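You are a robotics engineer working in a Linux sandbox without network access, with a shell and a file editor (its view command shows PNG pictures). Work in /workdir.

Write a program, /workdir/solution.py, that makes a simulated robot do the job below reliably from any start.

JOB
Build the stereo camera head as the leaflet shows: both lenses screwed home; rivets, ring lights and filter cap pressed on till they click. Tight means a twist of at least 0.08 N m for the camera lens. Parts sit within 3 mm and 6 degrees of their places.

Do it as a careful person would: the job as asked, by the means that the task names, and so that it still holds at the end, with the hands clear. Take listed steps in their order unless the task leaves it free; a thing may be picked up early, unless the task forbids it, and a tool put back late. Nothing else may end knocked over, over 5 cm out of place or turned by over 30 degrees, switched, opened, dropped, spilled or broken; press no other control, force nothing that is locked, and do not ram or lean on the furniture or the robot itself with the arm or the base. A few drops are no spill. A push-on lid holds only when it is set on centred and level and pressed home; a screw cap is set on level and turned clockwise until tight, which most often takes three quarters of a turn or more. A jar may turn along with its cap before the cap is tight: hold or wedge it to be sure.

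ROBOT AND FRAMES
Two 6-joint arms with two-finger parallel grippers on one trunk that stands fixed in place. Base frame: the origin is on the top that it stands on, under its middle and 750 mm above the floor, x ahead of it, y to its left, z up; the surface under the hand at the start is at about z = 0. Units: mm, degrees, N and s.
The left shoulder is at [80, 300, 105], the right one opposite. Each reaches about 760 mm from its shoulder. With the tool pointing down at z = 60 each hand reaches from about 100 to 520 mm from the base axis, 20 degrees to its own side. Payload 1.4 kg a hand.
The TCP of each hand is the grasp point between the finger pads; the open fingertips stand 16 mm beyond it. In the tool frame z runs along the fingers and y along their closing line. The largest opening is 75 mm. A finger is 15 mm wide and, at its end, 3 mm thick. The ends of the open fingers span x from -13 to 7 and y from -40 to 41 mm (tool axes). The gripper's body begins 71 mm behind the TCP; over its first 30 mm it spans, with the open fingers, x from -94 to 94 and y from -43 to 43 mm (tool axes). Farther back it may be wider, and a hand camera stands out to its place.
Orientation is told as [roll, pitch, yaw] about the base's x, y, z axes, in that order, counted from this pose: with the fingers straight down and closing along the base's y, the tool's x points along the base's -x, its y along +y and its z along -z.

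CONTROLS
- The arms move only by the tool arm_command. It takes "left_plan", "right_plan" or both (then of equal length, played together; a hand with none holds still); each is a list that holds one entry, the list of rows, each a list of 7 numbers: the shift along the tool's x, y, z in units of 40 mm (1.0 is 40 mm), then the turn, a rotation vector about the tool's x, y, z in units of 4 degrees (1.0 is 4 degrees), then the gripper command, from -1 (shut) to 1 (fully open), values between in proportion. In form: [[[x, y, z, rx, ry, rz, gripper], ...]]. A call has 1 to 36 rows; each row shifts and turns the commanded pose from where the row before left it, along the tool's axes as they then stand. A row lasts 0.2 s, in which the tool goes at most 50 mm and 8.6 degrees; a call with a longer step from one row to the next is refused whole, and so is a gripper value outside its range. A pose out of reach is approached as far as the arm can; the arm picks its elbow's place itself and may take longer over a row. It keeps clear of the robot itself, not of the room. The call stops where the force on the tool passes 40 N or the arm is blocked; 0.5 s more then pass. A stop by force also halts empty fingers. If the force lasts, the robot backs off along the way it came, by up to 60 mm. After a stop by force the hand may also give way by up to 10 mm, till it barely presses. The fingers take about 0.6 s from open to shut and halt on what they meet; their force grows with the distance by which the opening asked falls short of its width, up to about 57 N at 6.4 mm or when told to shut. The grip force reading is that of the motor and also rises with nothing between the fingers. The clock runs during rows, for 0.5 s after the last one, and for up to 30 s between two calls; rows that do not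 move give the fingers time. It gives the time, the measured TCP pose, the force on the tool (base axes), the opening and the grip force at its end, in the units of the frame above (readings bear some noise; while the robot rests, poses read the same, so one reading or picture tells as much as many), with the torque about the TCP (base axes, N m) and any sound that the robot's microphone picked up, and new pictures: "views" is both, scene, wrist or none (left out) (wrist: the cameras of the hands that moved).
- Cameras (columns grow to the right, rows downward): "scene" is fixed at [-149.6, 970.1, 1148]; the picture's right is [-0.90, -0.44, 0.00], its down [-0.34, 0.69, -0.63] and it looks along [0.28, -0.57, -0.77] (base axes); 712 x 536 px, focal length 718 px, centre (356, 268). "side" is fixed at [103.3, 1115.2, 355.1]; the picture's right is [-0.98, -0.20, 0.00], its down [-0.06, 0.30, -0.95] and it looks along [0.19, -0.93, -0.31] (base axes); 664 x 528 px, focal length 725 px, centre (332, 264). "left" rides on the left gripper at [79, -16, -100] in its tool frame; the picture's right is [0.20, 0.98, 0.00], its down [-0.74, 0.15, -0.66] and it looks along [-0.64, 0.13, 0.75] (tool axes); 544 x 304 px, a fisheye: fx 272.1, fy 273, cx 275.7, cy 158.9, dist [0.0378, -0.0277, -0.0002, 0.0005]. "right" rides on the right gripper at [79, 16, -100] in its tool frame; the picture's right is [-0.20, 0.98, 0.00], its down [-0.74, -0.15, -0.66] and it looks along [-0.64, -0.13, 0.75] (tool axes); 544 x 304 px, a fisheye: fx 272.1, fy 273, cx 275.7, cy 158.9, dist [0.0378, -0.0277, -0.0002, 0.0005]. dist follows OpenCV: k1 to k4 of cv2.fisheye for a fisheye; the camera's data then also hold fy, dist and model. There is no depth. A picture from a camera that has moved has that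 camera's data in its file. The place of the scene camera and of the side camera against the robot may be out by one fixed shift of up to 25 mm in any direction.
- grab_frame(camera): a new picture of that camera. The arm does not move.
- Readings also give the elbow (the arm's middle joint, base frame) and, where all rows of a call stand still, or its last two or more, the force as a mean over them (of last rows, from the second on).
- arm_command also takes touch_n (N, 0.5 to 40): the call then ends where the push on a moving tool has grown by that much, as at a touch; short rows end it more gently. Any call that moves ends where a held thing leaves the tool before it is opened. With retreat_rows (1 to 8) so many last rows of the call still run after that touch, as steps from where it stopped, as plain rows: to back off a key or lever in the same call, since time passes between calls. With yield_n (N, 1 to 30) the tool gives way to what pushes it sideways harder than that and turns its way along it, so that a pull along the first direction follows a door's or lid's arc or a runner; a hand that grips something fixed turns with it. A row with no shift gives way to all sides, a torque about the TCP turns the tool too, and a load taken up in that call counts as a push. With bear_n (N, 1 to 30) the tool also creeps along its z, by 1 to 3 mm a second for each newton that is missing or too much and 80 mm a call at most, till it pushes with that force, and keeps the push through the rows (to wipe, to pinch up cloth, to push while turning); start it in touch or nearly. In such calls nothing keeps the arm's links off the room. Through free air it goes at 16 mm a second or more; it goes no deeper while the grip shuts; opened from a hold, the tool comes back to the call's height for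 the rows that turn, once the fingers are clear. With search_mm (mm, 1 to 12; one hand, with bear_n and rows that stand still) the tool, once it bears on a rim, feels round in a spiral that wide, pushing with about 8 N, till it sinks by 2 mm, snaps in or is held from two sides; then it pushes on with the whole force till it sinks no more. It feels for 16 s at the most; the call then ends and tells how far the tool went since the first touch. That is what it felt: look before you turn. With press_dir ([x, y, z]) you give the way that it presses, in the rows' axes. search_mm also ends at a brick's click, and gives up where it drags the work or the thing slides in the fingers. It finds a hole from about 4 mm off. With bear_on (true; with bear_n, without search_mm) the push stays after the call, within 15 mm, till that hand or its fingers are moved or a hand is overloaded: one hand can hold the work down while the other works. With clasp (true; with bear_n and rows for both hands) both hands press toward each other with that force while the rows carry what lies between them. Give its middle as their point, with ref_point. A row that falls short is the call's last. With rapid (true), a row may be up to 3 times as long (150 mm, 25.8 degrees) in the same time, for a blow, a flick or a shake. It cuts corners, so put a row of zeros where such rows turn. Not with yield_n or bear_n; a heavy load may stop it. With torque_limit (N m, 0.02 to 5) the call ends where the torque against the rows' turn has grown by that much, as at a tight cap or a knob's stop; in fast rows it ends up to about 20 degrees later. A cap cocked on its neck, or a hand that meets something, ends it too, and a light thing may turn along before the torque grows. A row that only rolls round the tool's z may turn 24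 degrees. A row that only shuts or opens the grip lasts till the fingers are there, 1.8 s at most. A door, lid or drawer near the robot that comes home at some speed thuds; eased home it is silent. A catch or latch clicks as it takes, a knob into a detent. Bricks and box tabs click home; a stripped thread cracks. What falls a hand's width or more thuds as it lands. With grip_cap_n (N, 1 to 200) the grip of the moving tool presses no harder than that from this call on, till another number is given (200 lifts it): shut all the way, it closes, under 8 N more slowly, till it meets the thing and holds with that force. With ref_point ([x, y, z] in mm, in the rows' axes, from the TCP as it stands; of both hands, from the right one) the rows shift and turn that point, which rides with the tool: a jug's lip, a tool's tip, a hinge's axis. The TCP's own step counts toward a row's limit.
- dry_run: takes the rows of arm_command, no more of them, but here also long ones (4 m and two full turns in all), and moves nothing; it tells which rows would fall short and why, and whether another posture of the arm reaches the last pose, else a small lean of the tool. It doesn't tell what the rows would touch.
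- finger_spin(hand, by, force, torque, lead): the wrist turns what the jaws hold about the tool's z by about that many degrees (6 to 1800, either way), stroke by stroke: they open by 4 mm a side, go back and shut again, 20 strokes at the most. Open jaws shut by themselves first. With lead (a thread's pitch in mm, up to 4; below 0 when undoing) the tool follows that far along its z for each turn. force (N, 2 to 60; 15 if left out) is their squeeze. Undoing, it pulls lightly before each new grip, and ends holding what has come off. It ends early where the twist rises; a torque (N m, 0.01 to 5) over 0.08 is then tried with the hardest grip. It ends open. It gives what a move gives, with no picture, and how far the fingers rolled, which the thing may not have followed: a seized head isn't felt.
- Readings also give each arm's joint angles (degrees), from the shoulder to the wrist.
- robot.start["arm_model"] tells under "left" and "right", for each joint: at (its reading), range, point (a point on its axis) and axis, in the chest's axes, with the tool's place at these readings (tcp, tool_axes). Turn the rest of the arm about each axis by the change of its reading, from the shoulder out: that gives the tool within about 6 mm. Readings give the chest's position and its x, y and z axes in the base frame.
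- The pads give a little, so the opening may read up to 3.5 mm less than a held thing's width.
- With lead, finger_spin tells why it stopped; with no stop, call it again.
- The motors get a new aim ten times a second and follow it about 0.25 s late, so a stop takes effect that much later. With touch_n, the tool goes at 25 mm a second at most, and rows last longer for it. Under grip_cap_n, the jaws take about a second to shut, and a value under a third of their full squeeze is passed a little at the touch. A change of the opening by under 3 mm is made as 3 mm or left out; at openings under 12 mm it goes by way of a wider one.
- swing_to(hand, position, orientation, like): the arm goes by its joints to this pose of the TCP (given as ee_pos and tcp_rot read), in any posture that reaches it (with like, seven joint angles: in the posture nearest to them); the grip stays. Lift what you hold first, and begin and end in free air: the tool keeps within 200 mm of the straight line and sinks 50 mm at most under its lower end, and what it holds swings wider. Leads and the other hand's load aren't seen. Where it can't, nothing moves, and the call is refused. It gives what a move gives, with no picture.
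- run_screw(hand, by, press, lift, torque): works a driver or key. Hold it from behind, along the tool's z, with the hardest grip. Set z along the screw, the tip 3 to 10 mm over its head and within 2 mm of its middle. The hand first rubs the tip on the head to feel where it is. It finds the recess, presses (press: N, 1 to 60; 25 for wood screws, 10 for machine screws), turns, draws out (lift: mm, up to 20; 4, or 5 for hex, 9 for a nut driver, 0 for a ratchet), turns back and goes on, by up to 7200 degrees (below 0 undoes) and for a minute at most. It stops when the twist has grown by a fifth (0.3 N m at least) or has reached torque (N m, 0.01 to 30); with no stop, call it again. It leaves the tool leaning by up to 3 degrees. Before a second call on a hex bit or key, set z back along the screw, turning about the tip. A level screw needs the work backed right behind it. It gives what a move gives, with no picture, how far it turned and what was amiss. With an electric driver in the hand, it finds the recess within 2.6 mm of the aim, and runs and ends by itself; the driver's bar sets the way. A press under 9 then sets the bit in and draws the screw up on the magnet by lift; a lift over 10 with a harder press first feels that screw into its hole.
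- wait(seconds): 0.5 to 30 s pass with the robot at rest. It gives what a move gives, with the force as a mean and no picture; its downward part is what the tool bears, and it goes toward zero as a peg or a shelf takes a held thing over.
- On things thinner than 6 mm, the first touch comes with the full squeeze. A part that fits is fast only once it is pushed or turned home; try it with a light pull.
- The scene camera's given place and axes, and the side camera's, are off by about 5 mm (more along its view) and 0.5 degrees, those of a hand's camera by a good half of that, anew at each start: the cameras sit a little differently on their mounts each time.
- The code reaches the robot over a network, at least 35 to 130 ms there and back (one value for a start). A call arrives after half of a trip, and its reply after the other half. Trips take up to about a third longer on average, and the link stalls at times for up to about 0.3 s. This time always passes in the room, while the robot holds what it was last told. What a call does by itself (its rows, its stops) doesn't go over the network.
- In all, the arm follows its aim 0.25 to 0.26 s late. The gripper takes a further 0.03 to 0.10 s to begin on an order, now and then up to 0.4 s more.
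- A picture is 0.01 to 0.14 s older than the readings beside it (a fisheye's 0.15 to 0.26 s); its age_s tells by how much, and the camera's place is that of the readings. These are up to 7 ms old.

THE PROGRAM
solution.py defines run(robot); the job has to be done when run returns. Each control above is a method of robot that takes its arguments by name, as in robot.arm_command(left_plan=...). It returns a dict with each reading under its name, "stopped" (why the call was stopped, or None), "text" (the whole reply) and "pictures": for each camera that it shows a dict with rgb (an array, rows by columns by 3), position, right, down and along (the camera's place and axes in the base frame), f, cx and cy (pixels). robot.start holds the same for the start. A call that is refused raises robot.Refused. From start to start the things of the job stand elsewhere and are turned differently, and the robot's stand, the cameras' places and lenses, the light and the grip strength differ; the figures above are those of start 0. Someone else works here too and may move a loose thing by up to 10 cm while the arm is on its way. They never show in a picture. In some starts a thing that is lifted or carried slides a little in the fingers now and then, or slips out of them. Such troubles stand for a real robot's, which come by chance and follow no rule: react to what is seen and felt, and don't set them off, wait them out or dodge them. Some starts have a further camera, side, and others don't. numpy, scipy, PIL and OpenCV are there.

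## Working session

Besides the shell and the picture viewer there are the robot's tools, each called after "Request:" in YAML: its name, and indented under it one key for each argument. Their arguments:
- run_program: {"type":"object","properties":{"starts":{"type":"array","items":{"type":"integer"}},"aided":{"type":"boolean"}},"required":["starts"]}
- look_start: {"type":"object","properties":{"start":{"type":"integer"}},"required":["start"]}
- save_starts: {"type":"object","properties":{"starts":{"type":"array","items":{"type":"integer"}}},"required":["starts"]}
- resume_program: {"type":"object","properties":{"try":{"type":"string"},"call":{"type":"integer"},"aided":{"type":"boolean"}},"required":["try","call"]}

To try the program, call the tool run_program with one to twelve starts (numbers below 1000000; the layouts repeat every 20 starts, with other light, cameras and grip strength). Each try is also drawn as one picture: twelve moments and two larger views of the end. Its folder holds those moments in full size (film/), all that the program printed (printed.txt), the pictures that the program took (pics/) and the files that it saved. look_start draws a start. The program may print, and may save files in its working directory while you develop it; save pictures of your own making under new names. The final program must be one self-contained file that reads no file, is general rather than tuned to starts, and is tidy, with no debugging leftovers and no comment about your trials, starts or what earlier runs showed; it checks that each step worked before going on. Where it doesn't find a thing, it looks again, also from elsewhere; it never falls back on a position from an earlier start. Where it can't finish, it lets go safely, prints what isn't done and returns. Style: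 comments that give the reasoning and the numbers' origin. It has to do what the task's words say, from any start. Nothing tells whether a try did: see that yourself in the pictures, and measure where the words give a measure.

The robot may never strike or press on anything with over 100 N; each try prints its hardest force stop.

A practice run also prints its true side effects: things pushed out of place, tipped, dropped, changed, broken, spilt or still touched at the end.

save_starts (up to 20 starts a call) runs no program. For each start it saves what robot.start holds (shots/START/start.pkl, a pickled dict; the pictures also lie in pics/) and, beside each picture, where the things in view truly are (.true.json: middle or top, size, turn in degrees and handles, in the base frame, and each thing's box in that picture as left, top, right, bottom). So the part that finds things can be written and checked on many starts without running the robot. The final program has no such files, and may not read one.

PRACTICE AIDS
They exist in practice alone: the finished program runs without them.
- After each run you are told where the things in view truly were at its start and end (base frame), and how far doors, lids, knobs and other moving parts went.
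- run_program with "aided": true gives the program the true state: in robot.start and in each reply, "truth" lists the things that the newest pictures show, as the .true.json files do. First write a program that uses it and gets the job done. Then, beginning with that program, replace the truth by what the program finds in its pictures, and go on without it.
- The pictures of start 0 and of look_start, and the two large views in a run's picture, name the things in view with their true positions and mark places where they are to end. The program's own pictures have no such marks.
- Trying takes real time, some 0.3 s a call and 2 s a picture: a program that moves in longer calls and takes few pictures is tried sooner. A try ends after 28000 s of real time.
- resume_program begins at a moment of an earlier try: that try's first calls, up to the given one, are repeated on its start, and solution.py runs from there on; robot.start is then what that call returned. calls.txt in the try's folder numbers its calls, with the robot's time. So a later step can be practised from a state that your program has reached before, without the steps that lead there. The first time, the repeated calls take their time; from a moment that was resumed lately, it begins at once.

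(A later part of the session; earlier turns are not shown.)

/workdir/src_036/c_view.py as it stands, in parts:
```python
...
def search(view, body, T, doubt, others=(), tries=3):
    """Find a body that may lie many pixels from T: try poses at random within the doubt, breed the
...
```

```bash
cd /workdir; cat src/f_*; cat src/h_*
```

```text
# ---------------------------------------------------------------------------------------------
# The arms. Paths are planned in joint angles, so that each joint's friction can be allowed for.
# ---------------------------------------------------------------------------------------------

JOINTS = [0, 1, 3, 4, 5, 6]     # the third of the seven readings stands for no joint
STICK = np.array([0.25, 0.8, 0.45, 0.53, 0.53, 0.4])     # degrees by which a moving joint trails its aim
# Errors of the readings: six joint zeros (degrees), the tool's length, and a rest of play and
# bending (a twist) that is new in every posture.
ERRORS = np.diag(np.square([1.2, 1.5, 1.5, 3.5, 2.5, 1.5, 4.0, 0.8, 0.8, 0.8, 0.25, 0.25, 0.25]))
STIFFNESS = np.array([80.0, 80, 80, 10, 10, 10])       # N m per radian, from pushes on the table
CLEAR = 108.0           # height of the TCP on its way: a held part then passes over the tallest thing
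RACK_ROW = 256          # below this row a hand camera sees only its own gripper
WIDEST = 75.0
HAND = np.array([(x, y, -86) for x in (-94, 0, 100) for y in (-43, 43)])    # outline of body and camera
# The leaflet stands loose between the trays: its foot beyond this x and within these y, leaning back this much.
STAND_X, STAND_Y, STAND_LEAN = 360, 480, 0.45


class Setback(Exception):
    """A step did not work out."""


class Chain:
    """An arm's kinematics as its readings have it."""

    def __init__(self, start, side):
        model, chest = start["arm_model"][side], np.array(start["chest position"])
        self.at, self.range = np.array(model["at"])[JOINTS], np.array(model["range"])[JOINTS]
        self.points = np.array(model["point"])[JOINTS] + chest
        self.axes = np.array(model["axis"], float)[JOINTS]
        self.axes /= np.linalg.norm(self.axes, axis=1, keepdims=True)
        axes = Rotation.from_matrix(np.array(model["tool_axes"]).T).as_matrix()
        self.tool = frame(np.array(model["tcp"]) + chest, axes)

    def forward(self, q):
        """The tool's pose, and its twist for a degree of each joint."""
        T, axes, points = np.eye(4), [], []
        for axis, point, angle in zip(self.axes, self.points, q - self.at):
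            axes.append(T[:3, :3] @ axis)
            points.append(apply(T, point))
            R = turn(axis * angle)
            T = T @ frame(point - R @ point, R)
        T = T @ self.tool
        return T, np.vstack([np.radians(np.cross(axes, T[:3, 3] - np.array(points))).T, np.transpose(axes)])

    def solve(self, T, q):
        """The joint angles near q that give this pose, or None."""
        q = np.array(q, float)
        for _ in range(40):
            now, slopes = self.forward(q)
            miss = gap(now, T)
            if np.abs(miss).max() < 2e-3:
                return np.r_[q[:5], wrap(q[5])]
            step = np.linalg.solve(slopes.T @ slopes + 1e-4 * np.eye(6), slopes.T @ miss)
            q += step * min(1, 20 / np.abs(step).max())
        return None

    def room(self, q):
        """Degrees to the nearest joint stop."""
        return -90.0 if q is None else min((q - self.range[:, 0]).min(), (self.range[:, 1] - q).min())


class Arm:
    """q is what the joints read, aim the pose last commanded; pose is where the tool truly is."""

    def __init__(self, robot, side, belief):
        self.robot, self.side, self.belief, self.slot = robot, side, belief, None
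        self.chain = Chain(robot.start, side)
        self.base = self.chain.points[0, :2]
        self.errors, self.q = np.zeros(13), self.chain.at
        belief.reset(self, ERRORS)
        self.take(robot.start)
        self.aim, self.aim_known, self.last_look = self.reading, False, self.reading
        self.stick, self.sag, self.way = STICK.copy(), np.zeros(6), np.zeros(6)
        self.opening, self.held, self.grasp, self.parked = WIDEST, None, None, False
        self.force, self.unpinned = np.zeros(3), 0      # calls since the aim was last set outright
        picture = robot.start["pictures"][side]
        self.mount, self.cast = inv(self.reading) @ View(picture).camera, np.ones(3)

    # -- where the tool is

    def take(self, reply):
        turned = Rotation.from_euler("xyz", reply[self.side + "_tcp_rot"], degrees=True).as_matrix()
        self.reply, self.reading = reply, frame(reply[self.side + "_ee_pos"], turned @ FINGERS_DOWN)
        self.q = self.chain.solve(self.reading, np.array(reply[self.side + "_joint angles"])[JOINTS])
        self.width = reply[self.side + "_grip_width"]
        for sound in re.findall(r"\b(snap|click|pop)", reply["text"]):
            self.belief.latched = sound != "pop"
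        self.pose = self.place(self.q)

    def place(self, q):
        return moved(self.chain.forward(q + self.errors[:6])[0] @ frame((0, 0, self.errors[6])), self.errors[7:])

    def joints(self, T, near=None):
        """What the joints must read for the tool to be truly at T; None if nothing will do."""
        if near is None:
            q = np.array([0.0, 10, 100, 70, 90, 0])
            ahead = self.chain.forward(q)[1][5]     # which way the first and last joints turn the tool
            q[0], q[5] = self.bearing(T) * ahead[0], self.twist(T) * ahead[5]
        else:
            q = near + self.errors[:6]
        q = self.chain.solve(moved(T, -self.errors[7:]) @ frame((0, 0, -self.errors[6])), q)
        return None if q is None else q - self.errors[:6]

    def bearing(self, T):
        return math.degrees(math.atan2(T[1, 3] - self.base[1], T[0, 3] - self.base[0]))

    def twist(self, T):
        """About how far the last joint is turned with the tool at T."""
        return wrap(yaw_of(T) - self.bearing(T))

    def room(self, T):
        return self.chain.room(self.joints(T))

    def error_slopes(self):
        return np.c_[self.chain.forward(self.q + self.errors[:6])[1], np.r_[self.pose[:3, 2], 0, 0, 0], np.eye(6)]

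    def correct(self, change):
        self.errors = self.errors + change
        self.pose = self.place(self.q)

    @property
    def camera(self):
        return self.pose @ self.mount

    def look(self, fingers=False):
        """A new picture. The farther the arm has come, the less its last play and bending hold."""
        way = gap(self.last_look, self.reading)
        keep = np.r_[np.ones(7), np.full(6, 0.85 * math.exp(-(norm(way[:3]) + 2 * norm(way[3:])) / 150))]
        self.belief.fade(self, keep, ERRORS)
        self.correct(self.errors * (keep - 1))
        self.last_look = self.reading
        view = View(self.robot.grab_frame(camera=self.side)["pictures"][self.side], self.camera)
        view.blind[RACK_ROW:] = True
        if not fingers:
            view.mask(Fingers(self.width, 0.8).hulls, inv(self.mount))
            view.white = self.cast * view.white.mean()
        return view

    def find_mount(self):
        """The camera sits some mm off its told place; the open fingers in its picture tell how."""
        view = self.look(fingers=True)
        fit = search(view, Fingers(self.width), self.pose, spread(2.5, 2.5, 0.3, 0.3))
        self.cast = view.white / view.white.mean()      # it stays, and this picture is mostly table
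        log('mount', fit.share, gap(self.mount, inv(fit.pose) @ self.camera))  # DEV
        if fit.share > 0.55:
            self.mount = inv(fit.pose) @ self.camera
        return fit.share > 0.55

    # -- moving

    def command(self, rows, **options):
        """Send rows of shift and turn (mm, degrees), each with the opening (mm)."""
        plan = (np.array(rows) / [40, 40, 40, 4, 4, 4, WIDEST / 2] - [0, 0, 0, 0, 0, 0, 1]).tolist()
        try:
            self.take(self.robot.arm_command(**{self.side + "_plan": [plan]}, **options))
        except self.robot.Refused as why:
            self.forget_aim()
            raise Setback(f"the {self.side} arm refused to move: {why}")
        self.parked, self.unpinned = False, self.unpinned + 1
        if self.reply["stopped"] or "out of reach" in self.reply["text"]:
            self.forget_aim()
        return self.reply

    def forget_aim(self):
        self.aim, self.aim_known, self.way, self.force = self.reading, False, np.zeros(6), np.zeros(3)
        self.stick, self.sag = STICK.copy(), np.zeros(6)

    def still(self, count):
        return [np.r_[np.zeros(6), self.opening]] * count

    def give(self, q, force):
        """Degrees by which the soft joints' aims must lead for the held part to exert this force."""
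        T, slopes = self.chain.forward(q)
        point = T[:3, :3] @ self.held.local[:3, 3] if self.held else np.zeros(3)
        return np.degrees(np.degrees(lever(point) @ slopes)[:3].T @ force / 1000 / STIFFNESS)

    def play(self, path, free=True, rest=2, force=None, **options):
        """Run through joint angles, a row each, leading every joint by what it will trail.
        In free air the miss at the end teaches how much that is. Meanwhile the force on the
        surroundings (N) goes over to the one given, and stays."""
        rows, last = [], self.q
        forces = np.linspace(self.force, self.force if force is None else force, len(path) + 1)[1:]
        for q, self.force in zip(path, forces):
            self.way = np.clip(self.way + (q - last) / 0.25, -1, 1)
            lead = self.sag + self.way * self.stick + self.give(q, self.force)
            aim = self.chain.forward(np.clip(q + lead, *(self.chain.range + [0.3, -0.3]).T))[0]
            step = gap(self.aim, aim)
            count = math.ceil(max(norm(step[:3]) / 48, norm(step[3:]) / 8.4, 1))    # the limits of a row
            start = self.aim
            for k in range(1, count + 1):
                aim = moved(start, step * k / count)
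                change = inv(self.aim) @ aim
                rows.append(np.r_[change[:3, 3], turn_of(change[:3, :3]), self.opening])
                self.aim = aim
            last = q
        rows += self.still(rest)
        for first in range(0, len(rows), 36):
            if self.command(rows[first:first + 36], **options)["stopped"]:
                if free:
                    raise Setback(f"the {self.side} arm was stopped: {self.reply['stopped']}")
                return
        if free and np.abs(last - self.q).max() > 4:
            self.forget_aim()
            raise Setback(f"the {self.side} arm fell short")
        if free and np.abs(last - self.q).max() < 1.0:
            miss = (last - self.q) * (np.abs(self.way) == 1)
            self.sag = np.clip(0.95 * self.sag + 0.35 * miss, -0.5, 0.5)
            self.stick = np.clip(self.stick + 0.2 * miss * self.way, 0.5 * STICK, 1.75 * STICK)
        elif free:      # it has met something, or has learned wrongly from an earlier touch
            self.sag, self.stick = self.sag / 2, (self.stick + STICK) / 2

    def line(self, T, speed=120.0, start=None):
        """Joint angles to T that start and end softly, and take a held part straight (speed in mm/s)."""
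        q = self.q if start is None else start
        ride = self.held.local if self.held else np.eye(4)
        origin = self.place(q) @ ride
        way, path = gap(origin, T @ ride), []
        count = math.ceil(max(norm(way[:3]) / speed, norm(way[3:]) / 25, 0.2) / 0.2)
        for k in range(1, count + 1):
            q = self.joints(moved(origin, way * (1 - math.cos(math.pi * k / count)) / 2) @ inv(ride), q)
            if self.chain.room(q) < 0:
                raise Setback(f"the {self.side} arm can't reach {T[:3, 3].round()}")
            path.append(q)
        return path

    def sweep(self, q, start, bend=0.0):
        """Joint angles from start to q, all joints together, off the straight way by bend in the middle."""
        way = gap(self.place(start), self.place(q))
        count = math.ceil(max(norm(way[:3]) / 28, np.abs(q - start).max() / 6, norm(way[3:]) / 5, 1))
        shares = (1 - np.cos(np.pi * np.arange(1, count + 1) / count)) / 2
        return [start + (q - start) * s + bend * 4 * s * (1 - s) for s in shares]

    def outward(self, T):
        """The axis about which the fingers at T swing away from the arm's base."""
        return turn((0, 0, self.bearing(T))) @ [0, -1.0, 0]

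    def leaning(self, T):
        """T, or where the wrist's stop forbids it, T with the fingers swung outward."""
        for lean in range(0, 41, 4):
            leant = moved(T, np.r_[0, 0, 0, lean * self.outward(T)])
            if self.room(leant) > 2:
                return leant
        raise Setback(f"the {self.side} arm can't reach {T[:3, 3].round()}")

    def move(self, T, speed=120.0, **options):
        self.play(self.line(T, speed), **options)

    def dip_line(self):
        """How the held part and the joints go when the shoulder alone raises it by a mm."""
        way = (lever(self.held.pose[:3, 3] - self.pose[:3, 3]) @ self.chain.forward(self.q)[1])[:3, 1]
        return way / way[2], np.eye(6)[1] / way[2]

    def push(self, force, rows=4):
        """Stay in place, and go over to exerting this force."""
        self.play([self.q] * rows, free=False, force=force)

    def rise(self):
        """Go straight up until nothing is in the way, and make sure of the commanded pose."""
        lacking = CLEAR - self.pose[2, 3]
        path = self.line(self.leaning(raised(self.pose, lacking))) if lacking > 3 else []
        if self.aim_known:
            return path
        self.play(path, free=False, rest=1)
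        self.forget_aim()
        self.pin_aim()
        return []

    def overhang(self, T):
        """How far the hand at T, or what it holds, reaches into where the leaflet may stand."""
        points = HAND
        if self.held:
            points = np.r_[HAND, apply(self.held.local, self.held.kind.margin @ np.eye(2, 3))]
        x, y, z = apply(T, points).T
        return np.max(x - STAND_LEAN * z - STAND_X, where=np.abs(y) < STAND_Y, initial=0)

    def keep_in(self, path):
        """The same way between the same ends, but drawn back from the leaflet, by ramps of 10 mm a row."""
        poses, rows = [self.place(q) for q in path], np.arange(len(path))
        back = ([self.overhang(T) for T in poses] - 10 * np.abs(rows[:, None] - rows)).max(1)
        inner = [self.joints(flat(x=-by) @ T, q) for by, T, q in zip(back, poses, path)]
        if any(self.chain.room(q) < -3 for q in inner):
            raise Setback(f"the {self.side} arm can't get past the leaflet")
        going = self.line(self.place(inner[0]), start=path[0]) if back[0] > 3 else []
        coming = self.line(poses[-1], start=inner[-1]) if back[-1] > 3 else []
        return going + inner[1:] + coming

    def travel(self, T):
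        """Go to T over everything: up, across, and down."""
        over = self.leaning(raised(T, max(CLEAR - T[2, 3], 0)))
        path = self.rise()
        start, end = path[-1] if path else self.q, self.joints(over)
        bend = 0.0
        if abs(end[0] - start[0]) > 35:     # on a long swing the arm draws in to 250 mm from its base
            middle = self.place((start + end) / 2)
            out = middle[:2, 3] - self.base
            middle = tool_down((*(self.base + out * min(1, 250 / norm(out))), CLEAR + 8), yaw_of(middle))
            bend = self.joints(middle, (start + end) / 2) - (start + end) / 2
        path += self.keep_in([start] + self.sweep(end, start, bend))
        self.play(path + self.line(self.leaning(T), start=path[-1]))
        self.pin_aim()

    def park(self):
        if not self.parked:
            outward = np.sign(self.base[1])
            self.travel(tool_down((*(self.base + [190, 130 * outward]), 130), 35 * outward))
            self.parked = True

    def pin_aim(self):
        """Rows are steps from a commanded pose that no reading tells, and that creeps by some
        0.4 mm on a long way. A swing to where it should be sets it outright."""
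        angles = Rotation.from_matrix(self.aim[:3, :3] @ FINGERS_DOWN).as_euler("xyz", degrees=True)
        try:
            self.take(self.robot.swing_to(hand=self.side, position=self.aim[:3, 3].tolist(),
                                          orientation=angles.tolist()))
            self.aim_known, self.unpinned = True, 0
        except self.robot.Refused as why:  # DEV
            log('swing refused', why)  # DEV
        except self.robot.Refused:      # the reckoned aim then has to do, and the pictures correct it
            pass

    def run_up(self, q, point):
        """Joint angles about 9 mm over q, with every joint well outside its sticking band."""
        T = self.place(q)
        slopes = (lever(apply(T, point) - T[:3, 3]) @ self.chain.forward(q)[1])[:3]
        random = np.random.default_rng(0)
        steps = random.uniform(1.1, 2.2, (3000, 6)) * random.choice([-1, 1], (3000, 6))
        steps[:, 1] = np.abs(steps[:, 1]) * np.sign(slopes[2, 1])   # the shoulder comes down last
        cost = np.linalg.norm((steps @ slopes.T - 9 * UP) * [1, 1, 0.5], axis=1)
        inside = ((q + steps > self.chain.range[:, 0] + 1) & (q + steps < self.chain.range[:, 1] - 1)).all(1)
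        return steps[np.argmin(cost + 10 * ~inside)]

    def settle(self, T, points, within, tries=6):
        """Bring points of the tool to their places for the pose T. Sticking joints move in jerks of
        a mm or more, but after a soft run-up they land within about 0.35 mm: so try and try again."""
        q = self.joints(T, self.q)
        if self.chain.room(q) < 0:
            raise Setback(f"the {self.side} arm can't reach {T[:3, 3].round()}")
        back = self.run_up(q, np.mean(points, 0))
        for _ in range(tries):
            if self.unpinned > 12:
                self.move(self.place(q + back), free=False, rest=1)
                self.pin_aim()
            self.play(self.line(self.place(q + back)) + [q + back * (1 - k / 6) ** 2 for k in range(7)])
            miss = apply(self.pose, points) - apply(T, points)
            if norm(miss[:, :2]) / math.sqrt(len(miss)) < within and abs(miss[:, 2].mean()) < 1.0:
                break

    def grip(self, opening, squeeze=200):
        self.opening = float(np.clip(opening, 0, WIDEST))
        self.command(self.still(3), grip_cap_n=squeeze)


# ---------------------------------------------------------------------------------------------
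# Picking things up and setting them down.
# ---------------------------------------------------------------------------------------------

PLAY = 14.0         # how much wider than a part the fingers open
HOUSING_N = 9.6     # its weight, as the arm reads it


def outline_gap(T, half, points):
    """How far the nearest point lies outside a rectangle with these half sides at pose T."""
    outside = np.maximum(np.abs(apply(inv(T), points)[:, :2]) - half, 0)
    return np.linalg.norm(outside, axis=1).min(initial=1e3)


class Hands(Bench):
    def awkward(self, arm, T, thing, width):
        """What it costs to have the tool at T, its fingers round this width of the thing and then open."""
        hand = apply(T, HAND)
        cost = abs(arm.twist(T)) / 2 + arm.overhang(T)
        cost += 5 * max(70 - outline_gap(T, HAND[-1, :2], self.feet + T[2, 3] * UP), 0)
        fingers = apply(T, np.r_[Fingers(width + PLAY, 1.5).points(), Fingers(width, 1.5).points()])
        for other in self.near(T[:3, 3], 60):
            if other is not thing and other.holder is not arm:
                local = apply(inv(other.pose), fingers)
                cost += 20 * np.any([prism.holds(local) for prism in other.body.prisms], axis=0).sum()
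        for other in self.near(T[:3, 3], 140):      # a hand that leans comes down on one side
            low = hand[hand[:, 2] < other.pose[2, 3] + other.kind.height + 20]
            cost += 10 * max(25 - outline_gap(other.pose, other.kind.half, low), 0) * (other.holder is not arm)
        return cost

    def reach_cost(self, arm, T):
        """Over T there must be room for a run-up; from 1000 on it can't be."""
        room = min(arm.room(T), arm.room(raised(T, 14)))
        return 1000 if room < 0.5 else 15 * max(5 - room, 0)

    def grasp_cost(self, arm, thing, grasp):
        """Something unseen may be in the way of a grasp, so its like is put last once it has failed."""
        T = thing.pose @ grasp.pose
        failures = sum(norm(g.pose[:3, 3] - grasp.pose[:3, 3]) < 10 and abs(g.pose[:3, 1] @ grasp.pose[:3, 1]) > 0.8
                       for g in thing.failed)
        grounded = thing.pose[2, 3] < 10 and grasp.pose[2, 3] < Fingers.TIP - 1     # no room for the tips below it
        return (grasp.cost + 200 * failures + 2000 * grounded + self.awkward(arm, T, thing, grasp.width)
                + self.reach_cost(arm, T))

    def best_grasp(self, arm, thing, also=lambda grasp: 0):
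        """The cheapest grasp; where the arm reaches none, one with the fingers swung outward."""
        axis = thing.pose[:3, :3].T @ arm.outward(thing.pose)
        for leans in ([0], [5, 10, 15, 20]):
            grasps = [g.leant(lean * axis) for g in thing.kind.grasps for lean in leans]
            grasp = min(grasps, key=lambda g: self.grasp_cost(arm, thing, g) + also(g))
            log('grasp', thing.kind.name, self.grasp_cost(arm, thing, grasp), also(grasp), yaw_of(thing.pose @ grasp.pose), tilt_of(thing.pose), leans)  # DEV
            if self.reach_cost(arm, thing.pose @ grasp.pose) < 1000:
                return grasp
        raise Setback(f"the {thing.kind.name} is out of reach")

    def watch(self, arm, thing):
        """Look at a thing that the hand is going for, with its neighbours as landmarks."""
        neighbours = [t for t in self.near(thing.pose[:3, 3], 90) if not isinstance(t.holder, Arm)]
        before = thing.pose
        if not self.observe(arm, thing, *neighbours)[thing]:
            self.lose(thing)
            raise Setback(f"the {thing.kind.name} isn't where it was")
        if abs(gap(before, thing.pose)[5]) > 20:
            raise Setback(f"the {thing.kind.name} lies turned")

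    def holding(self, arm):
        """The pads give by up to 3.5 mm."""
        return arm.held is not None and max(arm.grasp.width - 4.5, 1) < arm.width < arm.grasp.width + 3

    def pick(self, arm, thing, grasp):
        self.clear_way(arm)
        arm.opening, arm.grasp = min(grasp.width + PLAY, WIDEST), grasp
        thing.failed.append(grasp)
        arm.travel(raised(thing.pose @ grasp.pose, 48))
        self.watch(arm, thing)
        for _ in range(3):      # the fingertips are still over it here
            arm.move(arm.leaning(raised(thing.pose @ grasp.pose, 22)))
            self.watch(arm, thing)
            if norm(gap(thing.pose @ grasp.pose, arm.pose)[:2]) < PLAY / 3:
                break
        for _ in range(3):
            arm.settle(thing.pose @ grasp.pose, [(0, 0, 12)], 0.8, 2)
            self.watch(arm, thing)
            miss = gap(thing.pose @ grasp.pose, arm.pose)[:3]
            log('at grasp', gap(np.eye(4), inv(thing.pose @ grasp.pose) @ arm.pose))  # DEV
            if not 1.6 < norm(miss) < 6:
                break
        if norm(miss[:2]) > 3 or abs(miss[2]) > 4:
            raise Setback(f"the fingers don't get round the {thing.kind.name}")
        doubt = self.belief.doubt(arm, thing)
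        arm.grip(0)
        log('gripped', arm.width, arm.reply[arm.side + '_gripper_force'])  # DEV
        arm.held = thing
        # Round a rivet alone the pads give by 1.4 mm. If less, they pinch its socket and would lift the tray.
        if not self.holding(arm) or (thing.kind is RIVET and not thing.holder and arm.width > grasp.width - 1.05):
            arm.held = None
            arm.grip(grasp.width + PLAY)
            raise Setback(f"the fingers missed the {thing.kind.name}")
        thing.failed.remove(grasp)
        thing.home, thing.arm = thing.home if thing.holder else thing.pose, arm
        self.hand_over(thing, arm, doubt + spread(0.7, 0.5, 1.0, 1.5 if thing.kind.period else 0.01),
                       thing.pose @ grasp.pose @ inv(grasp.hold))

    def lift(self, arm, height):
        part = arm.held
        path = arm.line(raised(arm.pose, 14), 40)   # out of its socket before the tool may lean
        path += arm.line(arm.leaning(raised(arm.pose, height)), 60, path[-1])
        arm.play(path, force=HOUSING_N * UP * (part.kind is HOUSING))
        part.body = part.kind.body
        self.belief.loosen(part, spread(0.5, 0.5, 1, 0.5))
        self.check_hold(arm, self.observe(arm, part))

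    def check_hold(self, arm, seen):
        if not self.holding(arm):
            raise Setback(f"the {arm.held.kind.name} has slipped out of the fingers")
        if seen[arm.held] is False:
            arm.held.known = False
            raise Setback(f"the {arm.held.kind.name} has slid in the fingers")

    def let_go(self, arm, holder=None, pose=None):
        """Take the strain off the joints, open, and draw the fingers up and clear."""
        part = arm.held
        arm.push(np.zeros(3), 3)
        arm.grip(arm.grasp.width + 10)
        arm.held, part.body = None, part.kind.stowed
        loose = holder is None
        self.hand_over(part, holder, spread(1.5 if loose else 0.6, 0.4, 0.5, 1.5 if part.kind.period else 0.01), pose)
        path = arm.line(raised(arm.pose, 12), 60)
        arm.play(path + arm.line(arm.leaning(raised(arm.pose, 28)), 80, path[-1]), free=False)

    def set_down(self, arm, T):
        """Lower the held thing to its pose T on the table or in the tray."""
        part = arm.held
        tool = raised(T, -3) @ inv(part.local)
        arm.move(raised(tool, max(TIP_REACH + 1 - tool[2, 3], 0)), 25, free=False)      # fingertips off the table
        self.let_go(arm, None, frame((*part.pose[:2, 3], T[2, 3]), T[:3, :3]))

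    def free_place(self, thing, candidates, cost):
        """The cheapest pose for a long thing on the bare table that leaves room for the fingers."""
        blocked = [self.ground.blocked()] + [apply(t.pose, t.kind.spots / [0.85, 0.85, 1]) for t in self.things
                                             if t.known and t is not thing and t.holder is None]
        blocked, half = np.concatenate(blocked), thing.kind.half

        def total(T):
            corners = apply(T, [(a * half[0], b * half[1], 0) for a in (1, -1) for b in (1, -1)])
            return (cost(T) + 30 * max(18 - outline_gap(T, half, blocked), 0)
                    + 10 * max(118 - outline_gap(T, half, self.feet), 0)
                    + 10 * max(corners[:, 0].max() + 25 - STAND_X, 0))
        return min(candidates, key=total)

    def put_back(self, arm):
        """Set the held part down upright: where it came from, or on the bare table if that takes less aim."""
        part, goal = arm.held, arm.held.home

        def cost(T):
            tool = T @ inv(part.local)
            return self.awkward(arm, tool, part, arm.grasp.width) + self.reach_cost(arm, tool)

        if part.kind in (MOUNT, PROJECTOR, RIVET, LENS, CAP, RING):
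            places = [flat(*arm.base + radius * turn((0, 0, bearing))[:2, 0], 0, bearing + yaw)
                      for radius in (200, 260) for bearing in range(-60, 61, 12) for yaw in range(0, 360, 45)]
            goal = self.free_place(part, places, cost)
        if part.kind is not HOUSING:
            self.clear_way(arm)
            arm.travel(raised(goal, 25) @ inv(part.local))
        self.set_down(arm, goal)
        if not part.known:
            self.lose(part)

    def askew(self, arm):
        """Whether the held part has slid so far that it would swing on at the next touch."""
        slide = arm.held.local @ arm.grasp.hold
        return norm(apply(slide, PAD) - PAD) > 6 or tilt_of(slide) > 7

    def check_slide(self, arm):
        """Such a part is set down, to be taken anew. A rivet topples too easily for that: it goes in as it hangs."""
        kind = arm.held.kind
        if self.askew(arm) and kind is not RIVET:
            self.put_back(arm)
            raise Setback(f"the {kind.name} has slid in the fingers")
```

```bash
cd /workdir; ls runs/037_start108; ls runs/037_start108/pics | sed -n '1,5p'; cut -c1-170 runs/037_start108/calls.txt | sed -n '470,560p'
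```

```text
calls.txt
film
film.png
pics
printed.txt
solution.py
000_left.json
000_left.png
000_right.json
000_right.png
000_scene.json
470 750.3 s arm_command
471 751.1 s swing_to
472 751.1 s grab_frame
473 754.2 s arm_command
474 756.8 s arm_command
475 759.4 s arm_command
476 759.5 s grab_frame
477 762.5 s arm_command
478 765.1 s arm_command
479 767.8 s arm_command
480 767.9 s grab_frame
481 770.9 s arm_command
482 773.5 s arm_command
483 776.1 s arm_command
484 776.2 s grab_frame
485 778.4 s arm_command
486 780.0 s arm_command
487 781.2 s arm_command
488 782.4 s arm_command
489 784.2 s arm_command
490 786.0 s arm_command
491 786.1 s grab_frame
492 788.2 s arm_command
493 789.7 s arm_command
494 791.3 s arm_command
495 791.4 s grab_frame
496 795.7 s arm_command
497 796.5 s swing_to
498 796.6 s grab_frame
499 798.1 s arm_command
500 798.2 s grab_frame
501 800.9 s arm_command
502 803.5 s arm_command
503 803.6 s grab_frame
504 805.1 s arm_command
505 806.9 s arm_command
506 807.0 s grab_frame
507 811.1 s arm_command
508 811.9 s swing_to
509 811.9 s grab_frame
510 815.0 s arm_command
511 817.7 s arm_command
512 820.3 s arm_command
513 820.4 s grab_frame
514 823.5 s arm_command
515 826.1 s arm_command
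516 828.7 s arm_command
517 828.8 s grab_frame
518 831.8 s arm_command
519 834.4 s arm_command
520 837.0 s arm_command
521 837.1 s grab_frame
522 839.3 s arm_command
523 840.5 s arm_command
524 840.6 s grab_frame
525 842.3 s arm_command
526 845.5 s arm_command
527 846.9 s arm_command
528 848.3 s arm_command
529 853.9 s arm_command
530 855.7 s arm_command
531 861.3 s arm_command
532 862.7 s arm_command
533 864.1 s arm_command
534 869.6 s arm_command
535 871.4 s arm_command
536 877.0 s arm_command
537 878.4 s arm_command
538 879.8 s arm_command
539 885.4 s arm_command
540 887.4 s arm_command
541 893.1 s arm_command
542 894.5 s arm_command
543 895.7 s arm_command
544 901.3 s arm_command
545 903.1 s arm_command
546 908.7 s arm_command
547 910.1 s arm_command
548 911.5 s arm_command
549 917.0 s arm_command
550 918.8 s arm_command
551 924.4 s arm_command
552 925.8 s arm_command
553 927.2 s arm_command
554 932.6 s arm_command
555 934.4 s arm_command
556 940.0 s arm_command
557 941.4 s arm_command
558 942.8 s arm_command
559 946.2 s arm_command
560 948.1 s arm_command
```

```bash
cd /workdir; ls runs/037_start108/pics | grep json | awk -F_ '$1>=515 && $1<=565' | tr '\n' ' '; echo; cat runs/037_start108/pics/541*.json; echo; cat dev/visits.py; cat src/e_*
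```

```text
515_right.json 518_right.json 522_right.json 526_right.json 530_right.json 534_right.json 541_right.json 546_right.json 549_right.json 551_right.json 554_right.json 557_right.json 560_right.json 564_right.json 
{"position": [87.8, -140.9, 173.4], "right": [-0.8628, 0.5056, 0.0021], "down": [0.4048, 0.688, 0.6023], "along": [0.3031, 0.5204, -0.7982], "f": 272.1, "cx": 275.7, "cy": 158.9, "fy": 273.0, "dist": [0.0378, -0.0277, -0.0002, 0.0005], "model": "fisheye", "age_s": 0.206}
# usage: visits.py run  -- where the hands worked low down, from the pictures' camera data
import sys,glob,json,numpy as np
for d in sorted(glob.glob(f'/workdir/runs/{sys.argv[1]}_start*')):
    out=[];cur=None
    for f in sorted(glob.glob(d+'/pics/*.json')):
        n,side=f.split('/')[-1][:-5].split('_')
        if side not in('left','right') or n=='000': continue
        j=json.load(open(f)); s=1 if side=='left' else -1
        C=np.c_[j['right'],j['down'],j['along']]
        M=np.c_[[0.2*s,0.98,0],[-0.74,0.15*s,-0.66],[-0.64,0.13*s,0.75]]
        R=C@np.linalg.inv(M); p=np.array(j['position'])-R@[79,-16*s,-100]
        high=p[2]>112
        if cur and cur['side']==side and ((high and cur['high']) or (not high and not cur['high'] and np.linalg.norm(p[:2]-cur['p'][:2])<22)):
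            cur['n']+=1; cur['z']=min(cur['z'],p[2]); cur['p']=p
        else:
            cur=dict(side=side,high=high,p=p,z=p[2],n=1,at=int(n)); out.append(cur)
    print(d.split('/')[-1],' '.join(f"{c['at']}:{c['side'][0].upper()}"+(f"^x{c['n']}" if c['high'] else f"({c['p'][0]:.0f},{c['p'][1]:.0f},{c['z']:.0f})x{c['n']}") for c in out if c['at']>60 ))
    print()


# ---------------------------------------------------------------------------------------------
# What is believed of the room: one Kalman filter holds the poses of the things and the errors
# of the arms' readings. Every fit of a thing in a hand camera's picture corrects both.
# ---------------------------------------------------------------------------------------------

class Thing:
    """A part. local is its pose in the room, or in the frame of the tool or housing that holds it."""

    def __init__(self, kind):
        self.kind, self.body, self.local, self.holder, self.slot = kind, kind.stowed, np.eye(4), None, None
        self.known = False      # whether it is taken to be at that pose
        self.sure = False       # whether a second picture has borne that out
        self.seated = False     # whether it sits in its place in the housing
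        self.last_seen = None   # where, before it went missing
        self.home = None        # where to put it back
        self.arm = None         # the arm that has handled it
        self.seen_by = None     # the arm whose camera showed it last
        self.failed = []        # grasps that didn't work

    @property
    def pose(self):
        return self.holder.pose @ self.local if self.holder else self.local

    def correct(self, twist):
        self.local = moved(self.local, twist)


def lever(offset):
    """Turns a twist about one point into the twist about another that lies at this offset."""
    x, y, z = np.radians(offset)
    A = np.eye(6)
    A[:3, 3:] = [[0, z, -y], [-z, 0, x], [y, -x, 0]]
    return A


def both(R):
    """Turns the axes of a twist."""
    return np.kron(np.eye(2), R)


class Belief:
    def __init__(self):
        self.members, self.covariance = [], np.zeros((0, 0))
        self.latched = False    # whether the last sound was a catch taking, not one letting go again

    def reset(self, member, doubt):
        """Know this much of an arm or a thing, and nothing of its ties to the others."""
        if member.slot is None:
            member.slot = slice(len(self.covariance), len(self.covariance) + len(doubt))
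            self.members.append(member)
            self.covariance = np.pad(self.covariance, (0, len(doubt)))
        self.covariance[member.slot], self.covariance[:, member.slot] = 0, 0
        self.loosen(member, doubt)

    def loosen(self, member, doubt):
        self.covariance[member.slot, member.slot] += doubt

    def fade(self, member, keep, doubt):
        """Keep only a share of what is known; the rest falls back to the given doubt."""
        self.covariance[member.slot] *= keep[:, None]
        self.covariance[:, member.slot] *= keep
        self.loosen(member, doubt * (1 - keep ** 2))

    def link(self, arm, thing):
        """How the thing's pose, as the arm's camera sees it, hangs on the filter's state."""
        H = np.zeros((6, len(self.covariance)))
        H[:, thing.slot] = both(thing.holder.pose[:3, :3]) if thing.holder else np.eye(6)
        if isinstance(thing.holder, Thing):
            H[:, thing.holder.slot] = lever(thing.pose[:3, 3] - thing.holder.pose[:3, 3])
        if thing.holder is not arm:
            H[:, arm.slot] = -lever(thing.pose[:3, 3] - arm.pose[:3, 3]) @ arm.error_slopes()
        return H

    def doubt(self, arm, thing):
        H = self.link(arm, thing)
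        return H @ self.covariance @ H.T + spread(0.1, 0.1, 0.05, 0.05)

    def learn(self, arm, thing, fit):
        # However many edges agree, blur and the model's own faults leave 0.1 mm, and a quarter
        # of a pixel in the apparent size, which tells the distance and the tilt.
        sight = fit.pose[:3, 3] - arm.camera[:3, 3]
        slant = 0.1 + 10 / thing.kind.size
        floor = spread(0.1, 0.1, slant, slant)
        floor[:3, :3] += np.outer(sight, sight) * (0.25 * norm(sight) / (272 * thing.kind.size)) ** 2
        H, P = self.link(arm, thing), self.covariance
        gain = P @ H.T @ np.linalg.inv(np.eye(6) + fit.information @ (H @ P @ H.T + floor))
        change = gain @ (fit.information @ gap(thing.pose, fit.pose) + fit.pull)
        P = P - gain @ fit.information @ H @ P
        self.covariance, thing.seen_by = (P + P.T) / 2, arm
        for member in self.members:
            member.correct(change[member.slot])
```

```bash
cd /workdir; for r in 029 030 031 036; do grep -h PLACED runs/${r}_*/log.txt runs/${r}_*/o/log.txt 2>/dev/null; done | head -20; ls runs/036_start100 runs/036_start100/o | head -60
```

```text
 164   245 PLACED sensor board True [-0.29 -0.06  0.22  0.31 -0.08 -0.83] 26.32
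 195   295 PLACED sensor board True [ 0.08  0.15  0.21  0.25 -0.01  0.05] 26.31
 225   345 PLACED lens mount True [-0.15  0.16  0.26 -0.09  0.07  0.37] 28.86
 251   384 PLACED lens mount True [0.1  0.03 0.28 0.1  0.12 0.66] 28.88
 294   453 PLACED dot projector True [ 0.03  0.03 -0.04 -0.16 -0.06  1.44] 18.26
 332   515 PLACED face plate True [-0.45 -0.21  0.33 -0.21 -0.12  0.03] 42.63
 363   568 PLACED rivet True [ 0.    0.28 -0.08 -0.07 -0.1  -0.  ] 29.72
 397   620 PLACED rivet True [-0.61  0.13 -0.19  0.02 -0.32  0.  ] 29.61
 433   679 PLACED rivet True [ 0.04 -0.17 -0.03  0.01 -0.24  0.  ] 29.77
 465   732 PLACED rivet True [-0.65  0.29 -0.16  0.05 -0.35  0.  ] 29.64
 541   903 PLACED lens True [-0.35 -0.11 -0.14 -0.13 -0.07 -0.  ] 48.96
 616  1071 PLACED lens True [-0.14  0.27 -0.1  -0.15 -0.08 -0.  ] 49.00
 650  1135 PLACED filter cap True [-0.14  0.15  0.02 -0.03 -0.33  0.  ] 46.92
 697  1216 PLACED ring light True [-0.18 -0.38  0.19  0.03 -0.03  0.  ] 45.99
 731  1277 PLACED ring light True [-0.13 -0.06  0.19 -0.05  0.14 -0.  ] 45.99
 155   237 PLACED sensor board True [ 0.19 -0.2   0.21  0.25 -0.1   0.31] 26.31
 180   278 PLACED sensor board True [-0.02  0.16  0.18  0.18 -0.07 -0.04] 26.28
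 202   312 PLACED lens mount True [-0.22  0.1   0.3  -0.02  0.04  0.43] 28.90
 225   348 PLACED lens mount True [ 0.26  0.3   0.27 -0.    0.16 -0.16] 28.87
 271   429 PLACED dot projector True [-0.28 -0.2   0.06  0.06  0.02  0.71] 18.36
runs/036_start100:
calls.txt
film
film.png
log.txt
o
pics
printed.txt
solution.py

runs/036_start100/o:
0017.jpg
0017.pkl
0020.jpg
0020.pkl
0023.jpg
0023.pkl
0026.jpg
0026.pkl
0029.jpg
0029.pkl
0032.jpg
0032.pkl
0035.jpg
0035.pkl
0038.jpg
0038.pkl
0041.jpg
0041.pkl
0044.jpg
0044.pkl
0047.jpg
0047.pkl
0052.jpg
0052.pkl
0055.jpg
0055.pkl
0058.jpg
0058.pkl
0061.jpg
0061.pkl
0064.jpg
0064.pkl
0067.jpg
0067.pkl
0070.jpg
0070.pkl
0073.jpg
0073.pkl
0076.jpg
0076.pkl
0079.jpg
0079.pkl
0082.jpg
0082.pkl
0088.jpg
0088.pkl
0090.jpg
0090.pkl
0093.jpg
```

```bash
cd /workdir; cat dev/hooks.py; grep -n -i -E "snap|click|pop" runs/036_start100/log.txt | cut -c1-220 | head -30
```

```text
import pickle, time, io, sys, traceback, os
np.set_printoptions(precision=2,suppress=True,linewidth=200)
os.makedirs('o',exist_ok=True); _T0=time.time(); _LOG=open('log.txt','w'); _S=dict(calls=0,clock=0,pic=0)
def log(*a):
    print('%4d %5.0f'%(_S['calls'],_S['clock']),*[('%.2f'%x if isinstance(x,float) else x) for x in a],file=_LOG,flush=True)
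class Spy:
    def __init__(s,robot): s._r=robot; s.start=robot.start; s.Refused=robot.Refused
    def __getattr__(s,name):
        f=getattr(s._r,name)
        def call(**kw):
            try: r=f(**kw)
            finally: _S['calls']+=1
            _S['clock']=r.get('clock',_S['clock'])
            extra=[l for l in r['text'].split('\n') if l and not l.startswith(('left_','right_','clock','chest','left joints','right joints','taken','picture'))]
            if name!='grab_frame' and (extra or r.get('stopped')): log('  !!',name,r.get('stopped') or '','|'.join(extra)[:400])
            return r
        return call
def snap(job,arm,view,things):
    view.camera=arm.camera; s=2
    im=cv2.resize((255*(view.rgb[:270]/255)**0.65).astype(np.uint8),None,fx=s,fy=s,interpolation=cv2.INTER_CUBIC)
    for t in things:
        p,tg,w=view.outline(t.body,t.pose,[(o.body,o.pose) for o in job.things if o is not t and o.known and norm(o.pose[:3,3]-t.pose[:3,3])<160])
        if len(p):
            u=((view.project(apply(t.pose,p[:,1::2].reshape(-1,3)))+0.5)*s-0.5).round().astype(int); u=u[u[:,1]<im.shape[0]]
            u=u[(u>=0).all(1)&(u[:,0]<im.shape[1])]; im[u[:,1],u[:,0]]=(0,255,0) if t.holder is arm else (255,0,0)
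    os.makedirs('o',exist_ok=True); cv2.imwrite('o/%04d.jpg'%_S['calls'],im[...,::-1],[1,92])
    pickle.dump(dict(side=arm.side,camera=view.camera,mount=arm.mount,width=arm.width,things=[(t.kind.name,t.pose,t.holder is arm,t in things) for t in job.things if t.known],white=view.white),open('o/%04d.pkl'%_S['calls'],'wb'))
def _named():
    return {k:v for k,v in globals().items() if isinstance(v,(type,Kind)) and getattr(v,'__module__',None)==Kind.__module__}
def checkpoint(job,tag):
    names={id(v):k for k,v in _named().items()}; names.update({id(getattr(v,a)):k+'.'+a for k,v in _named().items() if isinstance(v,Kind) for a in ('body','stowed')})
    class P(pickle.Pickler):
        def persistent_id(s,o): return 'robot' if isinstance(o,Spy) else names.get(id(o))
    d={k:v for k,v in job.__dict__.items() if k!='steps'}
    P(open('o/state_%d.pkl'%_S['calls'],'wb')).dump((d,[(s.part,s.turned,s.done,s.entered,s.fast,s.wound) for s in job.steps],dict(_S))); log('STATE',tag,[s.done for s in job.steps].count(True),'wall',time.time()-_T0,'cpu',time.process_time())
def restore(robot,path,Job=None):
    Job=Job or globals()['Job']
    class U(pickle.Unpickler):
        def persistent_load(s,k): return robot if k=='robot' else eval(k)
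    d,steps,S=U(open(path,'rb')).load(); _S.update(S)
    job=Job.__new__(Job); init=Bench.__init__; Bench.__init__=lambda s,r:s.__dict__.update(d); job.__init__(robot); Bench.__init__=init
    for s,x in zip(job.steps,steps): s.part,s.turned,s.done,s.entered,s.fast,s.wound=x
    for t in job.things:
        if not hasattr(t,'seated'): t.seated=t in job.fitted()

    job.begun=True
    return job

def truth_log(robot,job,side):
    L=list(robot.grab_frame(camera='scene').get('truth') or [])+list(robot.grab_frame(camera=side).get('truth') or [])
    H=[t for t in L if t['name']=='camera housing']
    if not H: return
    T=flat(*H[0]['centre'][:2],0,H[0]['yaw']); done=set()
    for t in L:
        p=apply(inv(T),t['centre'])
        if abs(p[0])<110 and abs(p[1])<50 and (t['name'],tuple(t['centre'])) not in done:
            done.add((t['name'],tuple(t['centre']))); log('TRUTH',t['name'],p.round(1),t['foot_top_z'],t['tilt'],t['yaw'])
507: 328   535   !! arm_command  heard: snap
632: 361   586   !! arm_command  heard: snap
758: 396   640   !! arm_command  heard: snap
888: 429   690   !! arm_command  heard: snap
1259: 606  1056   !! arm_command  heard: snap
1363: 637  1106   !! arm_command  heard: snap
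1454: 668  1154   !! arm_command  heard: snap
```

```bash
cd /workdir; python - <<'E'
import glob,re,numpy as np,collections
Z=collections.defaultdict(list)
for f in sorted(glob.glob('runs/0[23]*_start*/log.txt')):
    if int(f[5:8])<24: continue
    for l in open(f):
        m=re.search(r'PLACED (.*?) (True|False|None) \[(.*?)\] ([\d.]+)',l)
        if m:
            v=[float(x) for x in m.group(3).split()]
            Z[m.group(1)].append((v[2],m.group(2),f[5:-8],l.split()[0]))
for k,v in Z.items():
    z=np.array([a[0] for a in v]); print(k,len(v),np.percentile(z,[0,1,5,50,95,99,100]).round(2),[a for a in v if a[1]!='True' or abs(a[0])>0.7])
E
```

```text
sensor board 126 [0.09 0.11 0.14 0.23 0.36 0.4  0.44] []
lens mount 126 [0.11 0.14 0.19 0.29 0.42 0.46 0.51] []
dot projector 61 [-0.11 -0.11 -0.09  0.02  0.1   0.12  0.13] []
face plate 59 [-0.23 -0.17 -0.1   0.18  0.47  0.59  0.71] [(0.71, 'True', '024_start38', '313')]
rivet 247 [-0.28 -0.24 -0.2  -0.09  0.11  1.67  2.  ] [(1.75, 'True', '024_start30', '337'), (1.67, 'True', '024_start34', '551'), (1.63, 'True', '024_start39', '391'), (1.63, 'True', '024_start39', '410'), (1.65, 'True', '024_start39', '430'), (1.61, 'True', '024_start49', '541'), (1.61, 'True', '024_start49', '564'), (1.66, 'True', '024_start49', '584'), (1.65, 'True', '024_start49', '603'), (2.0, 'False', '033_start84', '341')]
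lens 114 [-0.23 -0.18 -0.1   0.03  0.13  0.18  0.22] [(-0.0, 'False', '025_start47', '629')]
filter cap 62 [-0.23 -0.2  -0.12  0.    1.81  1.92  1.96] [(1.83, 'True', '024_start36', '654'), (1.89, 'True', '025_start46', '916'), (1.81, 'True', '025_start50', '636'), (1.81, 'True', '036_start102', '670'), (1.96, 'True', '036_start110', '687')]
ring light 114 [-0.05  0.    0.03  0.15  0.27  0.3   0.33] []
```

```bash
cd /workdir; cp solution.py tmp/final_036_copy.py; cat > solution.py <<'E'
def run(robot):
    print(robot.start["text"])
E
```

```text
(no output)
```

Request:
resume_program:
  try: "037_start108"
  call: 486

```text
start 108: the program ran to its end; ended at 780 s after 0 calls; force stops 0; side effects: head pin3 is still touched; picture: runs/038_start108/film.png
truly, at the start (base frame, mm): camera housing middle [262.0, 87.0, 21.0], turned 179.0 degrees; dot projector middle [242.0, 430.0, 25.0], turned -87.0 degrees; face plate middle [375.0, 466.0, 24.0], turned 58.0 degrees; sensor board middle [305.0, 410.0, 19.0], turned -87.0 degrees; lens mount middle [245.0, 366.0, 17.0], turned -87.0 degrees; sensor board middle [309.0, 320.0, 18.0], turned -87.0 degrees; lens mount middle [248.0, 300.0, 17.0], turned -87.0 degrees; push rivet middle [265.0, -248.0, 21.0], turned -86.0 degrees; push rivet middle [269.0, -298.0, 21.0], turned -86.0 degrees; push rivet middle [272.0, -348.0, 21.0], turned -86.0 degrees; push rivet middle [275.0, -398.0, 21.0], turned -86.0 degrees; camera lens middle [348.0, -258.0, 22.0], turned -86.0 degrees; camera lens middle [352.0, -324.0, 22.0], turned -86.0 degrees; ring light middle [415.0, -266.0, 10.0], turned -86.0 degrees; ring light middle [421.0, -361.0, 10.0], turned -86.0 degrees; filter cap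 middle [356.0, -386.0, 12.0], turned -86.0 degrees
truly, at the end (base frame, mm): camera housing middle [210.0, -56.0, 21.0], turned -150.0 degrees; dot projector middle [209.0, -56.0, 39.0], turned -150.0 degrees; face plate middle [209.0, -56.0, 52.0], turned -150.0 degrees; sensor board middle [166.0, -80.0, 28.0], turned -150.0 degrees; lens mount middle [253.0, -32.0, 42.0], turned -151.0 degrees; sensor board middle [253.0, -31.0, 28.0], turned -151.0 degrees; lens mount middle [166.0, -81.0, 42.0], turned -151.0 degrees; push rivet middle [272.0, 17.0, 44.0], turned -100.0 degrees; push rivet middle [147.0, -128.0, 44.0], turned -22.0 degrees; push rivet middle [305.0, -39.0, 44.0], turned -25.0 degrees; push rivet middle [115.0, -73.0, 56.0], turned 4.0 degrees; camera lens middle [348.0, -258.0, 22.0], turned -86.0 degrees; camera lens middle [352.0, -324.0, 22.0], turned -86.0 degrees; ring light middle [415.0, -266.0, 10.0], turned -86.0 degrees; ring light middle [421.0, -361.0, 10.0], turned -86.0 degrees; filter cap middle [356.0, -386.0, 12.0], turned -86.0 degrees
clock: 780.0
left_ee_pos: [262.0, 430.8, 129.9]
left_tcp_rot: [0.4, -1.9, 35.5]
left_contact_force: [-0.5, -0.4, -0.6]
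left_mean force: [0.37, 0.41, -0.06]
left_ft_torque: [0.03, 0.0, -0.04]
left_grip_width: 15.4
left_gripper_force: 0.0
left_joint angles: [-33.1, 1.0, 0.0, 102.2, 75.0, 90.5, 2.4]
left_elbow: [81.2, 313.0, 369.0]
right_ee_pos: [125.4, -78.3, 78.0]
right_tcp_rot: [0.9, 4.1, 71.1]
right_contact_force: [0.3, 1.4, 3.8]
right_mean force: [0.29, 1.33, 3.76]
right_ft_torque: [-0.02, 0.01, -0.02]
right_grip_width: 13.4
right_gripper_force: 54.8
right_joint angles: [72.6, 5.6, 0.0, 110.4, 68.2, 89.0, 1.5]
right_elbow: [74.0, -256.1, 368.0]
right joints allow a turn about the tool's z of: [120.0, -120.0]
chest position: [-0.2, 0.2, 104.9]
chest axes: [[1.0, 0.0, 0.0], [0.0, 1.0, 0.0], [0.0, 0.0, 1.0]]
heard: snap
```

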